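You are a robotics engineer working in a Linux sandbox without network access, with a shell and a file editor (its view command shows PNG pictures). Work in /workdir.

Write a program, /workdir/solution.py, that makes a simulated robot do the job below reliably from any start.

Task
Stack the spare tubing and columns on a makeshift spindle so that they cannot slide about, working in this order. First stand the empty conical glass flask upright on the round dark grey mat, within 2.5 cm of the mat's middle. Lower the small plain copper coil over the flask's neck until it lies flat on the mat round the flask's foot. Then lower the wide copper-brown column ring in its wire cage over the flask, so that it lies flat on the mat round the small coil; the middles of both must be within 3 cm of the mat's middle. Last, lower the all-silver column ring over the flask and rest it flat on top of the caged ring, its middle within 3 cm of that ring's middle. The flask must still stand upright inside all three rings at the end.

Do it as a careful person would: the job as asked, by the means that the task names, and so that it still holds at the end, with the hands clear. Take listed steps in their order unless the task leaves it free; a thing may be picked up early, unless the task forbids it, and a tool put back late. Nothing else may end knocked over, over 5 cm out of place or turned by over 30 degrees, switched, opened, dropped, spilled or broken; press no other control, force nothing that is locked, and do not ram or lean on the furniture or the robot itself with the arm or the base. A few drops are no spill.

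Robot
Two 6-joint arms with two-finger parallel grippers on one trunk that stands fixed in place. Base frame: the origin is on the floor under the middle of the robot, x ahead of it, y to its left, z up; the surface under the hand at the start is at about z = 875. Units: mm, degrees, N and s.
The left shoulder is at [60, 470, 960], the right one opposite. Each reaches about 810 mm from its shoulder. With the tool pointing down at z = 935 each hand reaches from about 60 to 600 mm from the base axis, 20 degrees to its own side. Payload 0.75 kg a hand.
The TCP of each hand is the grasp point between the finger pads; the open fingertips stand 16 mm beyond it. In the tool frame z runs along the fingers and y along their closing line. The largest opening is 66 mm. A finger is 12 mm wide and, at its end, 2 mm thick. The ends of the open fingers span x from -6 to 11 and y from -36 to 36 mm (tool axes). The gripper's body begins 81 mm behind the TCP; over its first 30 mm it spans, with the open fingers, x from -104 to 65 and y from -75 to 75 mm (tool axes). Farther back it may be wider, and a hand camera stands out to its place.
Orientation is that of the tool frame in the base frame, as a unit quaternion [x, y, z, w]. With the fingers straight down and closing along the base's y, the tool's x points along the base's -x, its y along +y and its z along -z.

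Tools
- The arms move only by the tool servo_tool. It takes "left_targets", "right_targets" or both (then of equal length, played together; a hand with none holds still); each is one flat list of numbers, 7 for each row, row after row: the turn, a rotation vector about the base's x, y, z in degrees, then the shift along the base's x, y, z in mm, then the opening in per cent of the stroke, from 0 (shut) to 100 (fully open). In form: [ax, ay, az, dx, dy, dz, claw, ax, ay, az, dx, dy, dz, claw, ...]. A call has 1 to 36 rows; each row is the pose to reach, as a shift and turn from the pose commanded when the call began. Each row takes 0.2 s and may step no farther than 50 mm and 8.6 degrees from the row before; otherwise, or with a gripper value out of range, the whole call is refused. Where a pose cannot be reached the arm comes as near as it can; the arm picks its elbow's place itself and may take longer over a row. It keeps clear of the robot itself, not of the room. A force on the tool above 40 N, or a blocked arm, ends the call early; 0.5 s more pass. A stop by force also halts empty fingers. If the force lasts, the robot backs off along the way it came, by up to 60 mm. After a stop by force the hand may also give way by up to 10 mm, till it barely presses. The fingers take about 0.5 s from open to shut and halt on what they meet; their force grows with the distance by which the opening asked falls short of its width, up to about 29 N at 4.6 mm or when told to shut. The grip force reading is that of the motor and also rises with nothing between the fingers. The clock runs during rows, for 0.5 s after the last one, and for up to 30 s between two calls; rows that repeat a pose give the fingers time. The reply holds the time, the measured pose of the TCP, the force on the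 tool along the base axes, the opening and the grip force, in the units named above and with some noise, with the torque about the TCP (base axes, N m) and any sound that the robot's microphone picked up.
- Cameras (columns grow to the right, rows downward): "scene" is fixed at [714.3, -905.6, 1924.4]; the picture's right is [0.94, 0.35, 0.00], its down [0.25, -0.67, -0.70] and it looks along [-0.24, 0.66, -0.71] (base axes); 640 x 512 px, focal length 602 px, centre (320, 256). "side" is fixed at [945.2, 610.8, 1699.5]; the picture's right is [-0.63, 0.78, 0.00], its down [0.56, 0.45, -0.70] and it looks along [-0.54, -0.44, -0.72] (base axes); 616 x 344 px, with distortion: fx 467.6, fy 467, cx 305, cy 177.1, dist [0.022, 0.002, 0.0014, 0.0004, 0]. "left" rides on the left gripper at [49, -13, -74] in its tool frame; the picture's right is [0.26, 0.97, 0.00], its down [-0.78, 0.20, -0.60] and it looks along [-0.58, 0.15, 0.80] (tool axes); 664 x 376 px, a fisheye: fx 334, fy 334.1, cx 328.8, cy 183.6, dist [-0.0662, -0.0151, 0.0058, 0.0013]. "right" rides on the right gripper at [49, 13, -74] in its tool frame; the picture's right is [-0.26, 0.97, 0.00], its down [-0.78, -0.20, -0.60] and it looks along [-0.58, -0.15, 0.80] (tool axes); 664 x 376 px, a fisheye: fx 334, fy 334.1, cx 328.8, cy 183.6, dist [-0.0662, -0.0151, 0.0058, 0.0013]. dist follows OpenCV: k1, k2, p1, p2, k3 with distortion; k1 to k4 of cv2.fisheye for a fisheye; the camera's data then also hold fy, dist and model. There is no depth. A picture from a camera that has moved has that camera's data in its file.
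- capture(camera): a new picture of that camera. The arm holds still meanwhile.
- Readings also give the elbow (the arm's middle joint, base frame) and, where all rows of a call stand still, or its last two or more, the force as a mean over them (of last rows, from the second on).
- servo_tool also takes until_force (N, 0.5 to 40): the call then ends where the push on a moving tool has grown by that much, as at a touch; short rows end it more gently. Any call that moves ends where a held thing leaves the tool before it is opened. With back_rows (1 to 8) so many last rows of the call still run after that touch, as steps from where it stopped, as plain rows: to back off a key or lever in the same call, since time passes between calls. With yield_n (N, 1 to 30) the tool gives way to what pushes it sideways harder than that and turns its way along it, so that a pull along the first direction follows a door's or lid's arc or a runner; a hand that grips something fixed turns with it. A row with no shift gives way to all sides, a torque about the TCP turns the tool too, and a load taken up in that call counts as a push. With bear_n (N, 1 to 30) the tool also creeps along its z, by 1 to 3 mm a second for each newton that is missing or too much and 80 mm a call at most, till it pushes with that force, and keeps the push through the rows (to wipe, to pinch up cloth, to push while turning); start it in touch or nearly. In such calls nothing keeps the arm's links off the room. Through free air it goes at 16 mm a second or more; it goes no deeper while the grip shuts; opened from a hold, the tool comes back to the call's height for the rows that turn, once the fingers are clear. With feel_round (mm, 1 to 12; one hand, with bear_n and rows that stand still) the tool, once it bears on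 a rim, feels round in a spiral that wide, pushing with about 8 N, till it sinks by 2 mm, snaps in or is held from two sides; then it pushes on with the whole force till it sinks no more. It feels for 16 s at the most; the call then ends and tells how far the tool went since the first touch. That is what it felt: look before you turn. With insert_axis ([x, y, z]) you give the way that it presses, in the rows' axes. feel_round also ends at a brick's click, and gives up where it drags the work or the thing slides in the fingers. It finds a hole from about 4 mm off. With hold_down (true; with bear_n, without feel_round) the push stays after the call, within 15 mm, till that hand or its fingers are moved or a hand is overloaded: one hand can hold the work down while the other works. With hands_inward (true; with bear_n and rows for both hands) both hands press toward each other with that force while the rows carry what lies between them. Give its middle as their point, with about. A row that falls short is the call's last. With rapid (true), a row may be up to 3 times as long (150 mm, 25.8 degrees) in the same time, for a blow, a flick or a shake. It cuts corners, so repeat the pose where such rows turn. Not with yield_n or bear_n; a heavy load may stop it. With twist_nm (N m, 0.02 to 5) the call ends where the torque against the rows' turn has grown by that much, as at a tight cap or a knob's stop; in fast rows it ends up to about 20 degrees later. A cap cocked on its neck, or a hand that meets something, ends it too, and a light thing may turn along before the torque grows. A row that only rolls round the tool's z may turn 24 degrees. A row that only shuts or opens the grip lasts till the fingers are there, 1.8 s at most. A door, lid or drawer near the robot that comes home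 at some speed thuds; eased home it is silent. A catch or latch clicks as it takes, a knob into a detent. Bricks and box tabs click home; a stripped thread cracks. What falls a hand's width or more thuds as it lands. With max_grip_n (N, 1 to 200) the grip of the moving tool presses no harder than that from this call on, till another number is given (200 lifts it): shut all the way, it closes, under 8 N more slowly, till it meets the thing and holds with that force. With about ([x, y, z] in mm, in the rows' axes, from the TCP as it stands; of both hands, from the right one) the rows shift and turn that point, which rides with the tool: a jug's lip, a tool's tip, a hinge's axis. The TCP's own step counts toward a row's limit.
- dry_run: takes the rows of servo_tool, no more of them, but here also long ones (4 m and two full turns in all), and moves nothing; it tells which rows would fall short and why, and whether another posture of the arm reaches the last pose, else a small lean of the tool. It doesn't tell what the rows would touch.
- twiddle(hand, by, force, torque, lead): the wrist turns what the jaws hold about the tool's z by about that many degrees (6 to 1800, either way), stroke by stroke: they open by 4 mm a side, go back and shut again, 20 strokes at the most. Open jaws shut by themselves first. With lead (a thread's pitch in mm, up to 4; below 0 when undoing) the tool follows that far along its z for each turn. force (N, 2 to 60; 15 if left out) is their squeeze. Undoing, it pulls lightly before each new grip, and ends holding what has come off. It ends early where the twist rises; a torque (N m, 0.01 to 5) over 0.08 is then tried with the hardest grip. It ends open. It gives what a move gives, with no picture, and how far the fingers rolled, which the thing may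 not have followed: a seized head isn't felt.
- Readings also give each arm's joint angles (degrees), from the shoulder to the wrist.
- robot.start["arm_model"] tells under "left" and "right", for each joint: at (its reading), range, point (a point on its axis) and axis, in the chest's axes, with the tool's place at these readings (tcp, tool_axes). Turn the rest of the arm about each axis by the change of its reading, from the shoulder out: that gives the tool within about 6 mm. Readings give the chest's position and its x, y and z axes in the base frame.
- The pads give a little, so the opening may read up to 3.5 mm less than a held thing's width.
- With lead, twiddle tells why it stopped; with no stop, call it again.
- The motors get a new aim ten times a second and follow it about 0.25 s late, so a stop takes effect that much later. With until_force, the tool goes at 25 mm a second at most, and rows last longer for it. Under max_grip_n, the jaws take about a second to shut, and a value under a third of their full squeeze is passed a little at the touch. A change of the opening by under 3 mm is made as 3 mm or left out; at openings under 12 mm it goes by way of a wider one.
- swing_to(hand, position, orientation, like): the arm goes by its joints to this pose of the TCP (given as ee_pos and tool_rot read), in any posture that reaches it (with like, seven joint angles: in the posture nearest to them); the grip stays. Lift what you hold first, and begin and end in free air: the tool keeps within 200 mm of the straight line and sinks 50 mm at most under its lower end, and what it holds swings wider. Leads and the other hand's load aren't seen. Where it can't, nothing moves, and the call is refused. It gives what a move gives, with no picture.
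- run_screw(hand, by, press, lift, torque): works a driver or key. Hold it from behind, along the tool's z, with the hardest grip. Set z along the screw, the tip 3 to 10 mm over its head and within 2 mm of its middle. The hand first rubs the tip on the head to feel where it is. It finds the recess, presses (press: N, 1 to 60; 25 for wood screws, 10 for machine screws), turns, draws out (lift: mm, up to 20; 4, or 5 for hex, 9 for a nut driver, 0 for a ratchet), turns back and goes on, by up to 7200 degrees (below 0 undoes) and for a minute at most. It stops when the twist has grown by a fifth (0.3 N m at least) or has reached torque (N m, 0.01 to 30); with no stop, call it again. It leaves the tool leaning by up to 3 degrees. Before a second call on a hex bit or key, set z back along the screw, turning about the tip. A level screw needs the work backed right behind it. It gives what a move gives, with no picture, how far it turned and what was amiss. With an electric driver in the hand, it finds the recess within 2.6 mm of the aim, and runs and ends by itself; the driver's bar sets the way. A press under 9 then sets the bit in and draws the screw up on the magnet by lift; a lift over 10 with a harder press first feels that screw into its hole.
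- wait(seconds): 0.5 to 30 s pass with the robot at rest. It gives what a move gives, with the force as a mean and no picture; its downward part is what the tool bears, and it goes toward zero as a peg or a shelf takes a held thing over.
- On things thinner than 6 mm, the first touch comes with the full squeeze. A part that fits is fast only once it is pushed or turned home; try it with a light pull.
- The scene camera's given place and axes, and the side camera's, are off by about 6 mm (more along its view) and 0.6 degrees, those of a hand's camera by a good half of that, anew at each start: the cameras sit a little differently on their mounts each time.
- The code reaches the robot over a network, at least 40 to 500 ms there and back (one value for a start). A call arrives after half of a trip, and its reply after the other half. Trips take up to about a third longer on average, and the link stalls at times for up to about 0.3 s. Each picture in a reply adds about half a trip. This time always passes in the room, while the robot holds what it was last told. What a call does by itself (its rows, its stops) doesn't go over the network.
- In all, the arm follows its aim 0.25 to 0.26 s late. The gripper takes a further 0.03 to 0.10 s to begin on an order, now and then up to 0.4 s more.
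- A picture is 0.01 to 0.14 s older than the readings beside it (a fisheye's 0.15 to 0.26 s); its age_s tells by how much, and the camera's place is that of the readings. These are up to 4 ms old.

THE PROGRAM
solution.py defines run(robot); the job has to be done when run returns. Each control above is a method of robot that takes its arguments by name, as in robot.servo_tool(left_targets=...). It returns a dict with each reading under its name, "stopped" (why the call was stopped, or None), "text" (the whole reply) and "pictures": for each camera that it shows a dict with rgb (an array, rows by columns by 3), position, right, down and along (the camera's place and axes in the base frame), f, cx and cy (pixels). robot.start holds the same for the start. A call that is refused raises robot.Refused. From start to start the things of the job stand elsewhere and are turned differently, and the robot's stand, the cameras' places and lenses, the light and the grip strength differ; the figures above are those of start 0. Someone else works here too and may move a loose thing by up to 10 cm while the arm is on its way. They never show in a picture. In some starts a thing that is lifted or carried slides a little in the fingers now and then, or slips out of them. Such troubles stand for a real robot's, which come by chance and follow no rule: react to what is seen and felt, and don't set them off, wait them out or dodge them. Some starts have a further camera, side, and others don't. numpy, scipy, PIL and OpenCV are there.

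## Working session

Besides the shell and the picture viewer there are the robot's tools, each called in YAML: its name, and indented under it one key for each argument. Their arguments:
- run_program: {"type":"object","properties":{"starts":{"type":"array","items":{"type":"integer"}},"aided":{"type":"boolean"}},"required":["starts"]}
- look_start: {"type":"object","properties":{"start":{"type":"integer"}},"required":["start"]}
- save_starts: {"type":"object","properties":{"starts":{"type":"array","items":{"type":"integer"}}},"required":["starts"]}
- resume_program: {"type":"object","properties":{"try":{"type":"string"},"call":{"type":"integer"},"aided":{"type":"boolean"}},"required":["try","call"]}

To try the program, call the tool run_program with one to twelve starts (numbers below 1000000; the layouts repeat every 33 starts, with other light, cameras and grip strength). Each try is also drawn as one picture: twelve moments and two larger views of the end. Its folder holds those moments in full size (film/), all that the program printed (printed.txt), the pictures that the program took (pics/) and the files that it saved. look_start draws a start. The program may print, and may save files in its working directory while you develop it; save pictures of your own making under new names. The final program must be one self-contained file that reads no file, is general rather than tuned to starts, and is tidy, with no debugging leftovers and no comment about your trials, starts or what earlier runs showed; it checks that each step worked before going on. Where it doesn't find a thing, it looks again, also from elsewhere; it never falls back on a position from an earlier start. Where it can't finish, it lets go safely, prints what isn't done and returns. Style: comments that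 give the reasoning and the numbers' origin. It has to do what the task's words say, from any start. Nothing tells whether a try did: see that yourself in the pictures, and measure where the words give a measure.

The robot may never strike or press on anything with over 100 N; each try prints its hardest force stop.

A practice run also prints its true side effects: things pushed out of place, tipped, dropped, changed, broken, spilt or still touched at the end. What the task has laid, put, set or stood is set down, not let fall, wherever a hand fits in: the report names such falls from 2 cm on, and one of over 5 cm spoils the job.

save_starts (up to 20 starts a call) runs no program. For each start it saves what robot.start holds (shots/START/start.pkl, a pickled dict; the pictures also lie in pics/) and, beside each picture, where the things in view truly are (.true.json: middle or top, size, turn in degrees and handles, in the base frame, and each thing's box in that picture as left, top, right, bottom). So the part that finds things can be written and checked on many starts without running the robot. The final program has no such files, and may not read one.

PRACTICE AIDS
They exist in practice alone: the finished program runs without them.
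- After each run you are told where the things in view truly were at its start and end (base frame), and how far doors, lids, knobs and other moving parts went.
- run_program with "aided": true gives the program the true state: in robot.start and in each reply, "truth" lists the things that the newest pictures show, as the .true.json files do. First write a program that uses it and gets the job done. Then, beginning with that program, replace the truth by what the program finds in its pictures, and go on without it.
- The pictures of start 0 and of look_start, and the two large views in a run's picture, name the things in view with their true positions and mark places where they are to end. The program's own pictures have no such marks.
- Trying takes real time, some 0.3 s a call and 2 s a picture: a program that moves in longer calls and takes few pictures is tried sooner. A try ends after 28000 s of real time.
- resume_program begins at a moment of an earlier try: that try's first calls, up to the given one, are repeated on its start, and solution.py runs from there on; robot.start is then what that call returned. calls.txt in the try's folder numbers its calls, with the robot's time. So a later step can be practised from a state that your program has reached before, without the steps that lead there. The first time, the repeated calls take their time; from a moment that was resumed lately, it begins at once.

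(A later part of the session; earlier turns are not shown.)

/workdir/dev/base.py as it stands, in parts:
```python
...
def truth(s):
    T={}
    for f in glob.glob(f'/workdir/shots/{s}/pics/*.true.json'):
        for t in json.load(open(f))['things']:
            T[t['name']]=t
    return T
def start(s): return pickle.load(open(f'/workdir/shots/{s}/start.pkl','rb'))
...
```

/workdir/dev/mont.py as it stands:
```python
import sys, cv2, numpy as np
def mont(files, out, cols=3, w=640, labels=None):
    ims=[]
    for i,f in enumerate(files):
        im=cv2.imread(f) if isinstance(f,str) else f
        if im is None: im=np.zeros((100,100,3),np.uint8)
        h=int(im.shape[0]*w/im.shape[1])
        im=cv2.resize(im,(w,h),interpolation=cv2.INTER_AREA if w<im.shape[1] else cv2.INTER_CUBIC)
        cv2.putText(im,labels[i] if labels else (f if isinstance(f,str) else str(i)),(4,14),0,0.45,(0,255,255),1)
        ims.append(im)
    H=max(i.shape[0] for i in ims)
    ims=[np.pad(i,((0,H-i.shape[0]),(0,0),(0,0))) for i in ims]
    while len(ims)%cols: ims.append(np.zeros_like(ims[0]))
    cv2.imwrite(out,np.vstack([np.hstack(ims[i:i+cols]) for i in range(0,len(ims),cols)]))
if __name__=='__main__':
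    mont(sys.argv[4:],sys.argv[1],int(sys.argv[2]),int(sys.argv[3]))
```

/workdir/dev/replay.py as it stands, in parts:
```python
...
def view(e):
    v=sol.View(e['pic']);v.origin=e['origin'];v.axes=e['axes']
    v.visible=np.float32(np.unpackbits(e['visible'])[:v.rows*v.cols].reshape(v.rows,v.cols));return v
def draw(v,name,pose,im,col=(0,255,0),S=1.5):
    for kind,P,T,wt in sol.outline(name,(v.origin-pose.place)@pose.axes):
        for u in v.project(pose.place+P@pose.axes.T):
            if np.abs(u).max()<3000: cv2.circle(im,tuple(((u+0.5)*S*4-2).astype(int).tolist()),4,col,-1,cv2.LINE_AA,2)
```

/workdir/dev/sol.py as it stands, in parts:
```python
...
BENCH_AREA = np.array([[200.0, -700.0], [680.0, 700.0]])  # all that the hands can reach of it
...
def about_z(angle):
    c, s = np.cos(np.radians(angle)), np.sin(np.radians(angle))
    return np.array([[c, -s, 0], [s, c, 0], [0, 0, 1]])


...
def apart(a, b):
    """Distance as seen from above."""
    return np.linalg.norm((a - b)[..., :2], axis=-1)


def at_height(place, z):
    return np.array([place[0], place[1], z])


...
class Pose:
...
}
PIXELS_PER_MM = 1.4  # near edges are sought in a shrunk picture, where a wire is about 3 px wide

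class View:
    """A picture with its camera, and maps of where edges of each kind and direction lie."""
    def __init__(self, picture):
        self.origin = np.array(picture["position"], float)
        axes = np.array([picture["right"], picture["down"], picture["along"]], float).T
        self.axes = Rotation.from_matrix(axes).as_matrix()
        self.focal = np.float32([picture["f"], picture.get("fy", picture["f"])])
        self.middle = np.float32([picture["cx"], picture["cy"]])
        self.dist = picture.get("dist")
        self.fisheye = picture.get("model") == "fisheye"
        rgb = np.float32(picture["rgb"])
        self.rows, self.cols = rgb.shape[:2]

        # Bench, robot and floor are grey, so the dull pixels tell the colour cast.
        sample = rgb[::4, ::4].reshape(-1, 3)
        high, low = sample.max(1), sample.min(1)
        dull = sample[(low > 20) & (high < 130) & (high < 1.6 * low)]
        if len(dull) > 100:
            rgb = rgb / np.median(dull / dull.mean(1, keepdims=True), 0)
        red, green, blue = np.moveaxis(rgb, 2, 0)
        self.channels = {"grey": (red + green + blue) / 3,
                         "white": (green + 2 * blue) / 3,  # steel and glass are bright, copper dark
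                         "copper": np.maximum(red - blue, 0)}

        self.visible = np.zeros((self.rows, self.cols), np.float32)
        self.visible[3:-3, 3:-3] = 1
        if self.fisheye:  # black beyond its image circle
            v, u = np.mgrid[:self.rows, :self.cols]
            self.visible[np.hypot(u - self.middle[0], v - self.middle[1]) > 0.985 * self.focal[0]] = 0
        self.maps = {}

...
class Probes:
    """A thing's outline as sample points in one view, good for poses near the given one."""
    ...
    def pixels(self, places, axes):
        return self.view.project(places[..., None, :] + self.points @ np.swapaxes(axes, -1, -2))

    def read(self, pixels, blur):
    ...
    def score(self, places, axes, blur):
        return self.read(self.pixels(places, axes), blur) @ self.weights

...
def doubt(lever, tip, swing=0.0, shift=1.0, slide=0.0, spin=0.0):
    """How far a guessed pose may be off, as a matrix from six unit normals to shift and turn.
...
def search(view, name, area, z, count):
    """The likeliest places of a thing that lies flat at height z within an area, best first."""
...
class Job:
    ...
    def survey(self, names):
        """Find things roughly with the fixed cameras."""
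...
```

View /workdir/dev/m2.png

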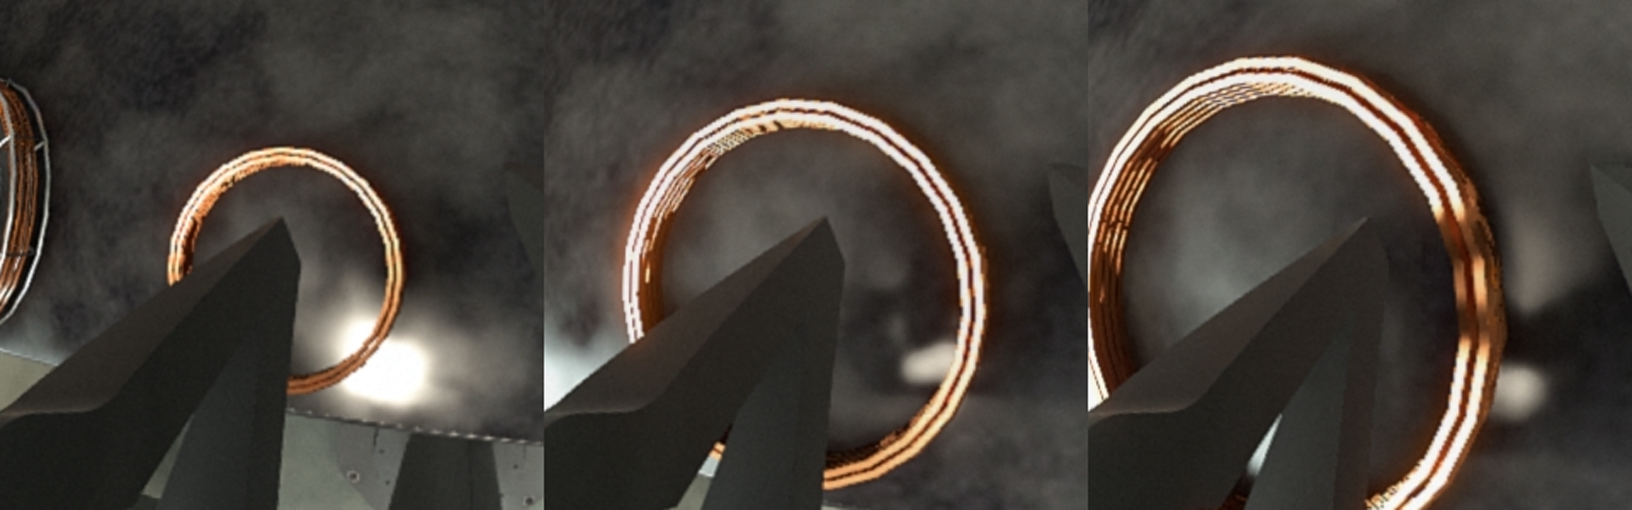

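```bash
cd /workdir/dev && sed -i 's/"copper": np.maximum(red - blue, 0)}/"copper": np.maximum(red - KB * blue, 0)}/; s/^PIXELS_PER_MM = 1.4/KB = 0.5\nPIXELS_PER_MM = 1.4/' sol.py && cat > t10.py <<'EOF'
import sys,time; sys.path.insert(0,'/workdir/dev')
import numpy as np, sol, base
sol.KB=float(sys.argv[1])
NM={'flask':'conical flask','mat':'mouse mat','coil':'tubing coil','cage':'capillary column','silver':'packed column'}
class R:
    def __init__(s,st): s.start=st
    def capture(s,camera): return {'pictures':{camera:s.start['pictures'][camera]}}
res={n:[] for n in NM}
t0=time.time()
for s in range(40):
    st=base.start(s);T=base.truth(s)
    if len(sys.argv)>2: st['pictures'].pop('side',None)
    j=sol.Job(R(st));j.survey(('mat',)+sol.ORDER)
    for n in NM:
        p=j.things.get(n); t=T.get(NM[n])
        if t is None: continue
        d=np.hypot(*(p.place[:2]-t['centre'][:2])) if p else 999
        res[n].append((d,p.evidence if p else 0,s))
for n,r in res.items():
    r=np.array(r);ok=r[:,0]<45
    print(n,'n',len(r),'bad',[(int(s),int(d),round(e,2)) for d,e,s in r[~ok]],'err max',r[ok,0].max().round(),'ev',np.sort(r[ok,1])[[0,1,2,5,len(r[ok])//2]].round(2))
print(time.time()-t0)
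EOF
(OMP_NUM_THREADS=1 python t10.py 1 > o1.txt &  OMP_NUM_THREADS=1 python t10.py 0.5 > o2.txt; wait); cat o1.txt o2.txt
```

```text
Still running in the background as job /tmp/bash_jobs.1000/339a9c7e2a47 (pid 2347).
```

```bash
cd /workdir/dev && cat o1.txt o2.txt
```

```text
flask n 40 bad [] err max 21.0 ev [0.42 0.44 0.44 0.47 0.52]
mat n 40 bad [(14, 867, np.float64(0.16)), (35, 724, np.float64(0.21))] err max 14.0 ev [0.31 0.31 0.36 0.4  0.48]
coil n 40 bad [] err max 21.0 ev [0.42 0.42 0.43 0.44 0.48]
cage n 40 bad [] err max 25.0 ev [0.21 0.29 0.29 0.33 0.42]
silver n 40 bad [] err max 22.0 ev [0.31 0.34 0.34 0.35 0.4 ]
886.2266643047333
flask n 40 bad [] err max 21.0 ev [0.42 0.44 0.44 0.47 0.52]
mat n 40 bad [(14, 867, np.float64(0.16)), (35, 724, np.float64(0.21))] err max 14.0 ev [0.31 0.31 0.36 0.4  0.48]
coil n 40 bad [] err max 28.0 ev [0.33 0.37 0.4  0.44 0.5 ]
cage n 40 bad [] err max 26.0 ev [0.18 0.24 0.27 0.29 0.37]
silver n 40 bad [] err max 22.0 ev [0.31 0.34 0.34 0.35 0.4 ]
875.8925514221191
```

```bash
cd /workdir && python dev/mont.py dev/m1.png 2 640 $(ls shots/14/pics/*scene.png shots/35/pics/*scene.png) && ls shots/14/pics shots/35/pics
```

```text
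shots/14/pics:
000_left.json
000_left.png
000_left.true.json
000_right.json
000_right.png
000_right.true.json
000_scene.json
000_scene.png
000_scene.true.json
000_side.json
000_side.png
000_side.true.json

shots/35/pics:
000_left.json
000_left.png
000_left.true.json
000_right.json
000_right.png
000_right.true.json
000_scene.json
000_scene.png
000_scene.true.json
000_side.json
000_side.png
000_side.true.json
```

View /workdir/dev/m1.png

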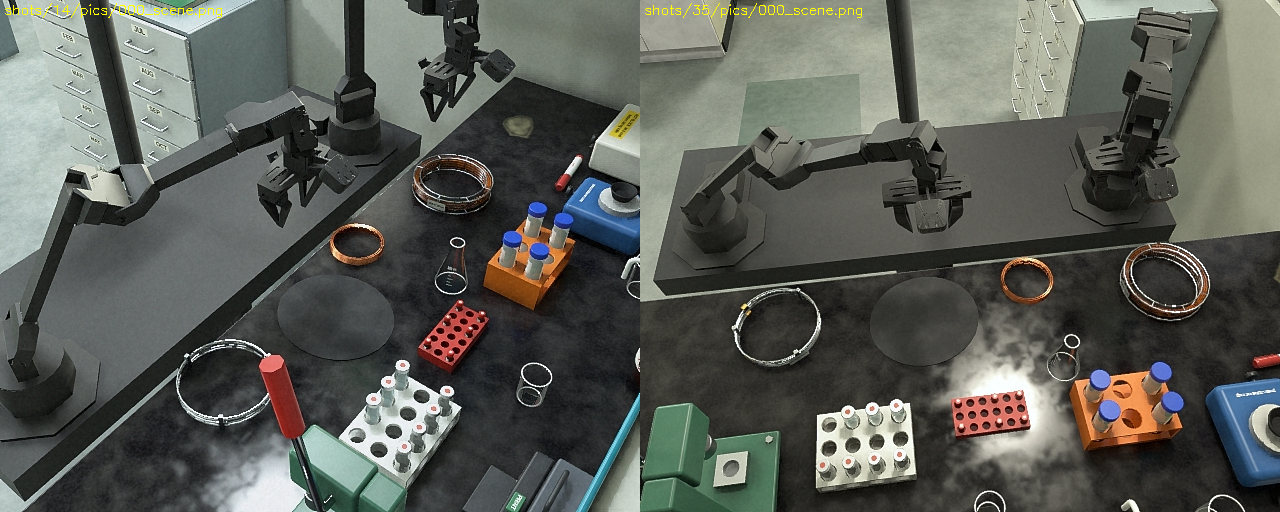

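```bash
cd /workdir/dev && cat > t11.py <<'EOF'
import sys,time; sys.path.insert(0,'/workdir/dev')
import numpy as np, sol, base, cv2, replay
ims=[]
for s in (14,35):
    st=base.start(s);T=base.truth(s);t=T['mouse mat'];print(s,t['centre'],t['size'],t.get('yaw'))
    for cam in ('scene','side'):
        v=sol.View(st['pictures'][cam]);t0=time.time()
        hits=sol.search(v,'mat',sol.BENCH_AREA,875,6);print(cam,time.time()-t0)
        im=cv2.resize(st['pictures'][cam]['rgb'][:,:,::-1],None,fx=1.5,fy=1.5)
        for h in hits+[sol.Pose(np.array([*t['centre'][:2],875.]),sol.about_z(a)) for a in (0,60,120)]:
            r=sol.fit(v,'mat',h,sol.doubt(sol.UP,0,shift=1,slide=4,spin=10),100)
            print('  ',h.place,round(float(sol.Probes(v,'mat',h.place,h.axes).score(h.place[None],h.axes,2)[0]),3),r.place,round(r.match,2),round(r.seen,2))
        replay.draw(v,'mat',r,im);ims.append(im)
import mont; mont.mont(ims,'m1.png',2,800)
EOF
python t11.py
```

```text
14 [390.0, -50.0, 876.0] [202.0, 220.0, 3.0] -90.0
scene 7.7085325717926025
   [655.9 433.9 875. ] 0.11 [659.  432.5 875.8] 0.09 1.0
   [629.2 630.9 875. ] 0.109 [630.1 631.6 874.6] 0.15 0.75
   [ 345.3 -277.5  875. ] 0.106 [ 346.6 -279.8  876.8] 0.11 1.0
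   [706.  627.6 875. ] 0.106 [707.2 623.6 874.5] 0.21 0.51
   [335.3 447.2 875. ] 0.106 [334.4 448.4 874.4] 0.13 1.0
   [649.2 630.9 875. ] 0.101 [652.6 627.7 874.7] 0.1 0.67
   [390. -50. 875.] -0.007 [388.4 -38.3 875.1] 0.12 1.0
   [390. -50. 875.] -0.033 [383.4 -37.9 883.7] 0.43 1.0
   [390. -50. 875.] 0.007 [383.3 -37.8 883.5] 0.44 1.0
side 2.9011640548706055
   [772.9 730.6 875. ] 0.145 [768.2 730.7 874.3] 0.16 1.0
   [347.5 456.2 875. ] 0.132 [345.6 453.2 875.3] 0.12 1.0
   [402.4 408.2 875. ] 0.127 [401.3 421.7 875. ] 0.17 1.0
   [752.4 730.6 875. ] 0.119 [764.2 727.3 875.3] 0.14 1.0
   [395.6 387.6 875. ] 0.116 [393.4 388.3 875.6] 0.14 1.0
   [670.  579.7 875. ] 0.117 [669.5 571.6 874.6] 0.15 1.0
   [390. -50. 875.] -0.033 [396.8 -48.9 875.8] 0.22 1.0
   [390. -50. 875.] 0.01 [398.6 -49.5 874.5] 0.23 1.0
   [390. -50. 875.] -0.005 [398.9 -50.  874.5] 0.23 1.0
35 [377.0, -18.0, 876.0] [202.0, 220.0, 3.0] -173.0
scene 7.439906358718872
   [ 326.6 -273.9  875. ] 0.129 [ 325.  -274.1  875.4] 0.15 1.0
   [ 330.1 -327.4  875. ] 0.123 [ 327.1 -325.8  873.9] 0.19 1.0
   [519.1 121.9 875. ] 0.108 [518.3 122.4 877.3] 0.12 1.0
   [572.6  75.5 875. ] 0.107 [572.8  75.9 874.9] 0.11 1.0
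   [408.6  25.6 875. ] 0.105 [409.8  27.2 876.4] 0.09 1.0
   [604.7 121.9 875. ] 0.096 [603.  120.2 872.1] 0.07 1.0
   [377. -18. 875.] -0.017 [362.4 -10.5 883.1] 0.43 1.0
   [377. -18. 875.] -0.043 [362.3 -10.5 883. ] 0.44 1.0
   [377. -18. 875.] 0.003 [382.1 -17.1 874.2] 0.07 1.0
side 2.523427963256836
   [344.9 694.  875. ] 0.167 [351.6 702.3 874.3] 0.2 1.0
   [351.3 674.7 875. ] 0.128 [352.  699.  875.5] 0.2 1.0
   [338.4 713.3 875. ] 0.128 [351.2 705.6 872.8] 0.21 1.0
   [338.4 500.8 875. ] 0.122 [342.7 493.8 874.5] 0.06 1.0
   [319.1 494.4 875. ] 0.119 [317.9 492.6 876.8] 0.22 1.0
   [686.1 764.8 875. ] 0.113 [684.  792.  878.3] 0.19 1.0
   [377. -18. 875.] 0.115 [374.3 -17.2 873.2] 0.44 1.0
   [377. -18. 875.] 0.07 [374.5 -18.  874.1] 0.44 1.0
   [377. -18. 875.] 0.071 [374.4 -17.4 873.5] 0.44 1.0
```

View /workdir/dev/m1.png

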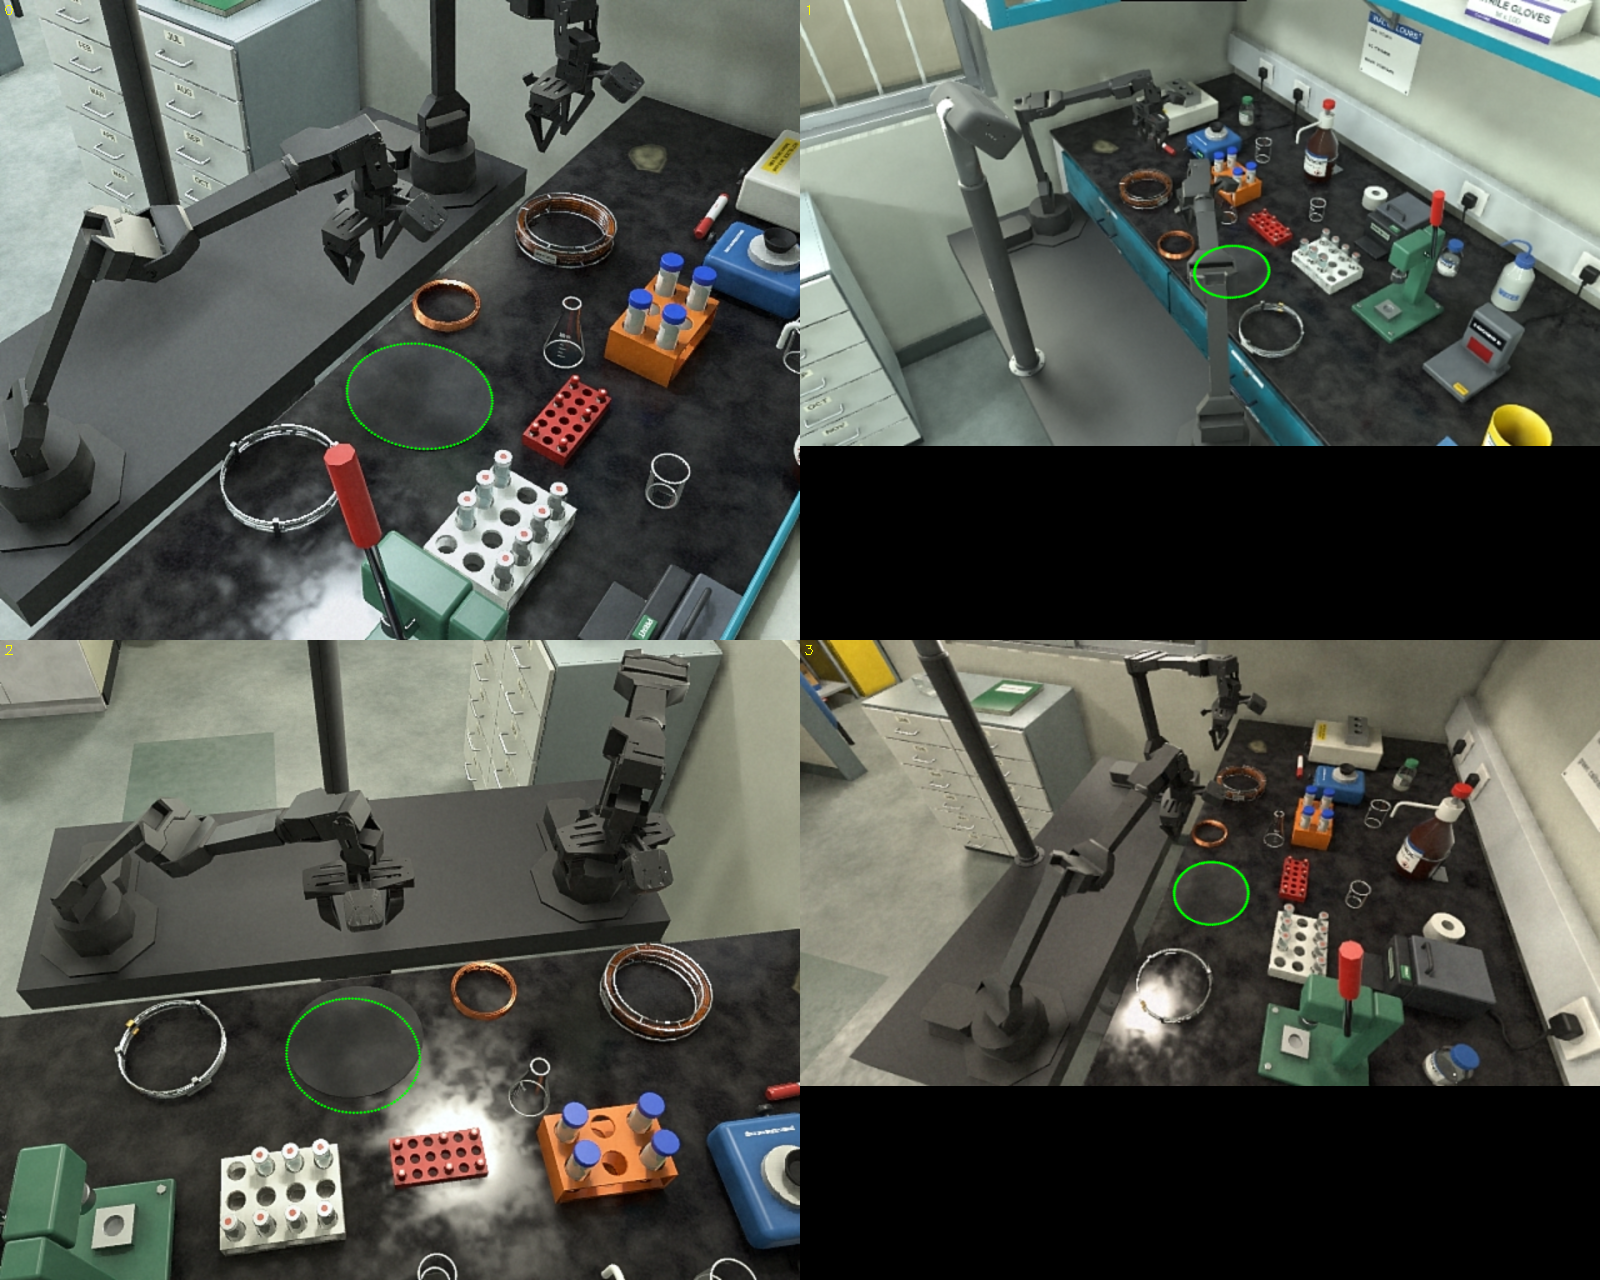

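```bash
cd /workdir/dev && cat > t12.py <<'EOF'
import sys,time; sys.path.insert(0,'/workdir/dev')
import numpy as np, sol, base
from sol import *
def scan(view,name,area,z,blurs):
    distance = np.linalg.norm(at_height(area.mean(0), z) - view.origin)
    step = max(3.0, 1.8 * distance / view.focal[0]); n = max(8, int(0.12 * distance / step))
    offsets = (np.arange(n) - (n - 1) / 2) * step
    tile = np.array([(x, y, 0) for x in offsets for y in offsets])
    places=[];S={}
    for x in np.arange(area[0, 0], area[1, 0], n * step) + n * step / 2:
        for y in np.arange(area[0, 1], area[1, 1], n * step) + n * step / 2:
            for spin in range(0,180,45):
                middle, axes = np.array([x, y, z]), about_z(spin)
                places.append(middle+tile);P=Probes(view,name,middle,axes);px=P.pixels(middle+tile,axes)
                for b in blurs:
                    v=P.read(px,b)
                    S.setdefault((b,'mean'),[]).append(v@P.weights)
                    sec=v.reshape(len(v),12,-1).mean(2)
                    S.setdefault((b,'m-sd'),[]).append(sec.mean(1)-0.5*sec.std(1))
    return np.vstack(places),{k:np.concatenate(v) for k,v in S.items()}
for s in map(int,sys.argv[1:]):
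    st=base.start(s);t=base.truth(s)['mouse mat']
    for cam in ('scene','side'):
        if cam not in st['pictures']: continue
        v=View(st['pictures'][cam]);pl,S=scan(v,'mat',BENCH_AREA,875,(0.7,1,1.4,2))
        near=apart(pl,np.array(t['centre']))<32
        print(s,cam,' '.join(f"{k[0]}{k[1]}:{x[near].max():.2f}/{x[~near].max():.2f}" for k,x in S.items()),flush=True)
EOF
(OMP_NUM_THREADS=1 python t12.py 14 0 1 2 3 > o1.txt &  OMP_NUM_THREADS=1 python t12.py 35 5 6 7 8 > o2.txt; wait); cat o1.txt o2.txt
```

```text
14 scene 0.7mean:0.21/0.13 0.7m-sd:0.14/0.08 1mean:0.18/0.12 1m-sd:0.13/0.08 1.4mean:0.14/0.11 1.4m-sd:0.10/0.08 2mean:0.09/0.11 2m-sd:0.07/0.08
14 side 0.7mean:0.15/0.20 0.7m-sd:0.05/0.14 1mean:0.12/0.17 1m-sd:0.03/0.12 1.4mean:0.08/0.16 1.4m-sd:0.00/0.09 2mean:0.03/0.14 2m-sd:-0.01/0.09
0 scene 0.7mean:0.24/0.15 0.7m-sd:0.15/0.09 1mean:0.20/0.14 1m-sd:0.13/0.09 1.4mean:0.15/0.14 1.4m-sd:0.10/0.08 2mean:0.10/0.14 2m-sd:0.06/0.10
0 side 0.7mean:0.38/0.13 0.7m-sd:0.33/0.09 1mean:0.33/0.13 1m-sd:0.29/0.09 1.4mean:0.27/0.12 1.4m-sd:0.24/0.08 2mean:0.20/0.12 2m-sd:0.18/0.08
1 scene 0.7mean:0.27/0.16 0.7m-sd:0.23/0.12 1mean:0.22/0.15 1m-sd:0.18/0.11 1.4mean:0.17/0.14 1.4m-sd:0.14/0.10 2mean:0.12/0.13 2m-sd:0.09/0.10
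1 side 0.7mean:0.33/0.17 0.7m-sd:0.29/0.12 1mean:0.27/0.15 1m-sd:0.24/0.11 1.4mean:0.21/0.15 1.4m-sd:0.18/0.10 2mean:0.13/0.16 2m-sd:0.11/0.11
2 scene 0.7mean:0.26/0.13 0.7m-sd:0.22/0.09 1mean:0.22/0.12 1m-sd:0.19/0.08 1.4mean:0.16/0.11 1.4m-sd:0.14/0.08 2mean:0.11/0.12 2m-sd:0.08/0.08
2 side 0.7mean:0.13/0.16 0.7m-sd:0.08/0.10 1mean:0.11/0.16 1m-sd:0.07/0.09 1.4mean:0.08/0.15 1.4m-sd:0.05/0.10 2mean:0.06/0.17 2m-sd:0.03/0.11
3 scene 0.7mean:0.25/0.11 0.7m-sd:0.18/0.07 1mean:0.22/0.11 1m-sd:0.16/0.07 1.4mean:0.18/0.12 1.4m-sd:0.13/0.08 2mean:0.13/0.13 2m-sd:0.09/0.09
3 side 0.7mean:0.29/0.16 0.7m-sd:0.25/0.10 1mean:0.25/0.15 1m-sd:0.22/0.10 1.4mean:0.19/0.14 1.4m-sd:0.17/0.10 2mean:0.12/0.15 2m-sd:0.10/0.10
35 scene 0.7mean:0.22/0.12 0.7m-sd:0.18/0.07 1mean:0.19/0.12 1m-sd:0.15/0.07 1.4mean:0.14/0.12 1.4m-sd:0.11/0.07 2mean:0.08/0.13 2m-sd:0.06/0.07
35 side 0.7mean:0.24/0.19 0.7m-sd:0.22/0.12 1mean:0.20/0.18 1m-sd:0.18/0.12 1.4mean:0.16/0.17 1.4m-sd:0.13/0.12 2mean:0.11/0.17 2m-sd:0.09/0.12
5 scene 0.7mean:0.36/0.13 0.7m-sd:0.35/0.07 1mean:0.29/0.11 1m-sd:0.28/0.06 1.4mean:0.22/0.10 1.4m-sd:0.21/0.06 2mean:0.14/0.11 2m-sd:0.13/0.06
5 side 0.7mean:0.21/0.16 0.7m-sd:0.14/0.10 1mean:0.18/0.16 1m-sd:0.12/0.10 1.4mean:0.15/0.16 1.4m-sd:0.09/0.10 2mean:0.11/0.15 2m-sd:0.07/0.11
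6 scene 0.7mean:0.19/0.11 0.7m-sd:0.13/0.06 1mean:0.17/0.11 1m-sd:0.12/0.06 1.4mean:0.14/0.10 1.4m-sd:0.11/0.06 2mean:0.10/0.10 2m-sd:0.08/0.06
6 side 0.7mean:0.29/0.15 0.7m-sd:0.25/0.11 1mean:0.23/0.13 1m-sd:0.20/0.10 1.4mean:0.17/0.12 1.4m-sd:0.14/0.09 2mean:0.09/0.13 2m-sd:0.07/0.08
7 scene 0.7mean:0.27/0.13 0.7m-sd:0.20/0.08 1mean:0.24/0.12 1m-sd:0.17/0.07 1.4mean:0.20/0.12 1.4m-sd:0.15/0.07 2mean:0.15/0.12 2m-sd:0.10/0.07
7 side 0.7mean:0.38/0.14 0.7m-sd:0.35/0.08 1mean:0.33/0.13 1m-sd:0.30/0.08 1.4mean:0.26/0.13 1.4m-sd:0.24/0.08 2mean:0.17/0.12 2m-sd:0.15/0.08
8 scene 0.7mean:0.15/0.15 0.7m-sd:0.11/0.10 1mean:0.12/0.14 1m-sd:0.08/0.09 1.4mean:0.09/0.12 1.4m-sd:0.06/0.08 2mean:0.08/0.13 2m-sd:0.03/0.08
8 side 0.7mean:0.20/0.13 0.7m-sd:0.14/0.08 1mean:0.18/0.13 1m-sd:0.14/0.08 1.4mean:0.16/0.13 1.4m-sd:0.12/0.09 2mean:0.12/0.14 2m-sd:0.09/0.10
```

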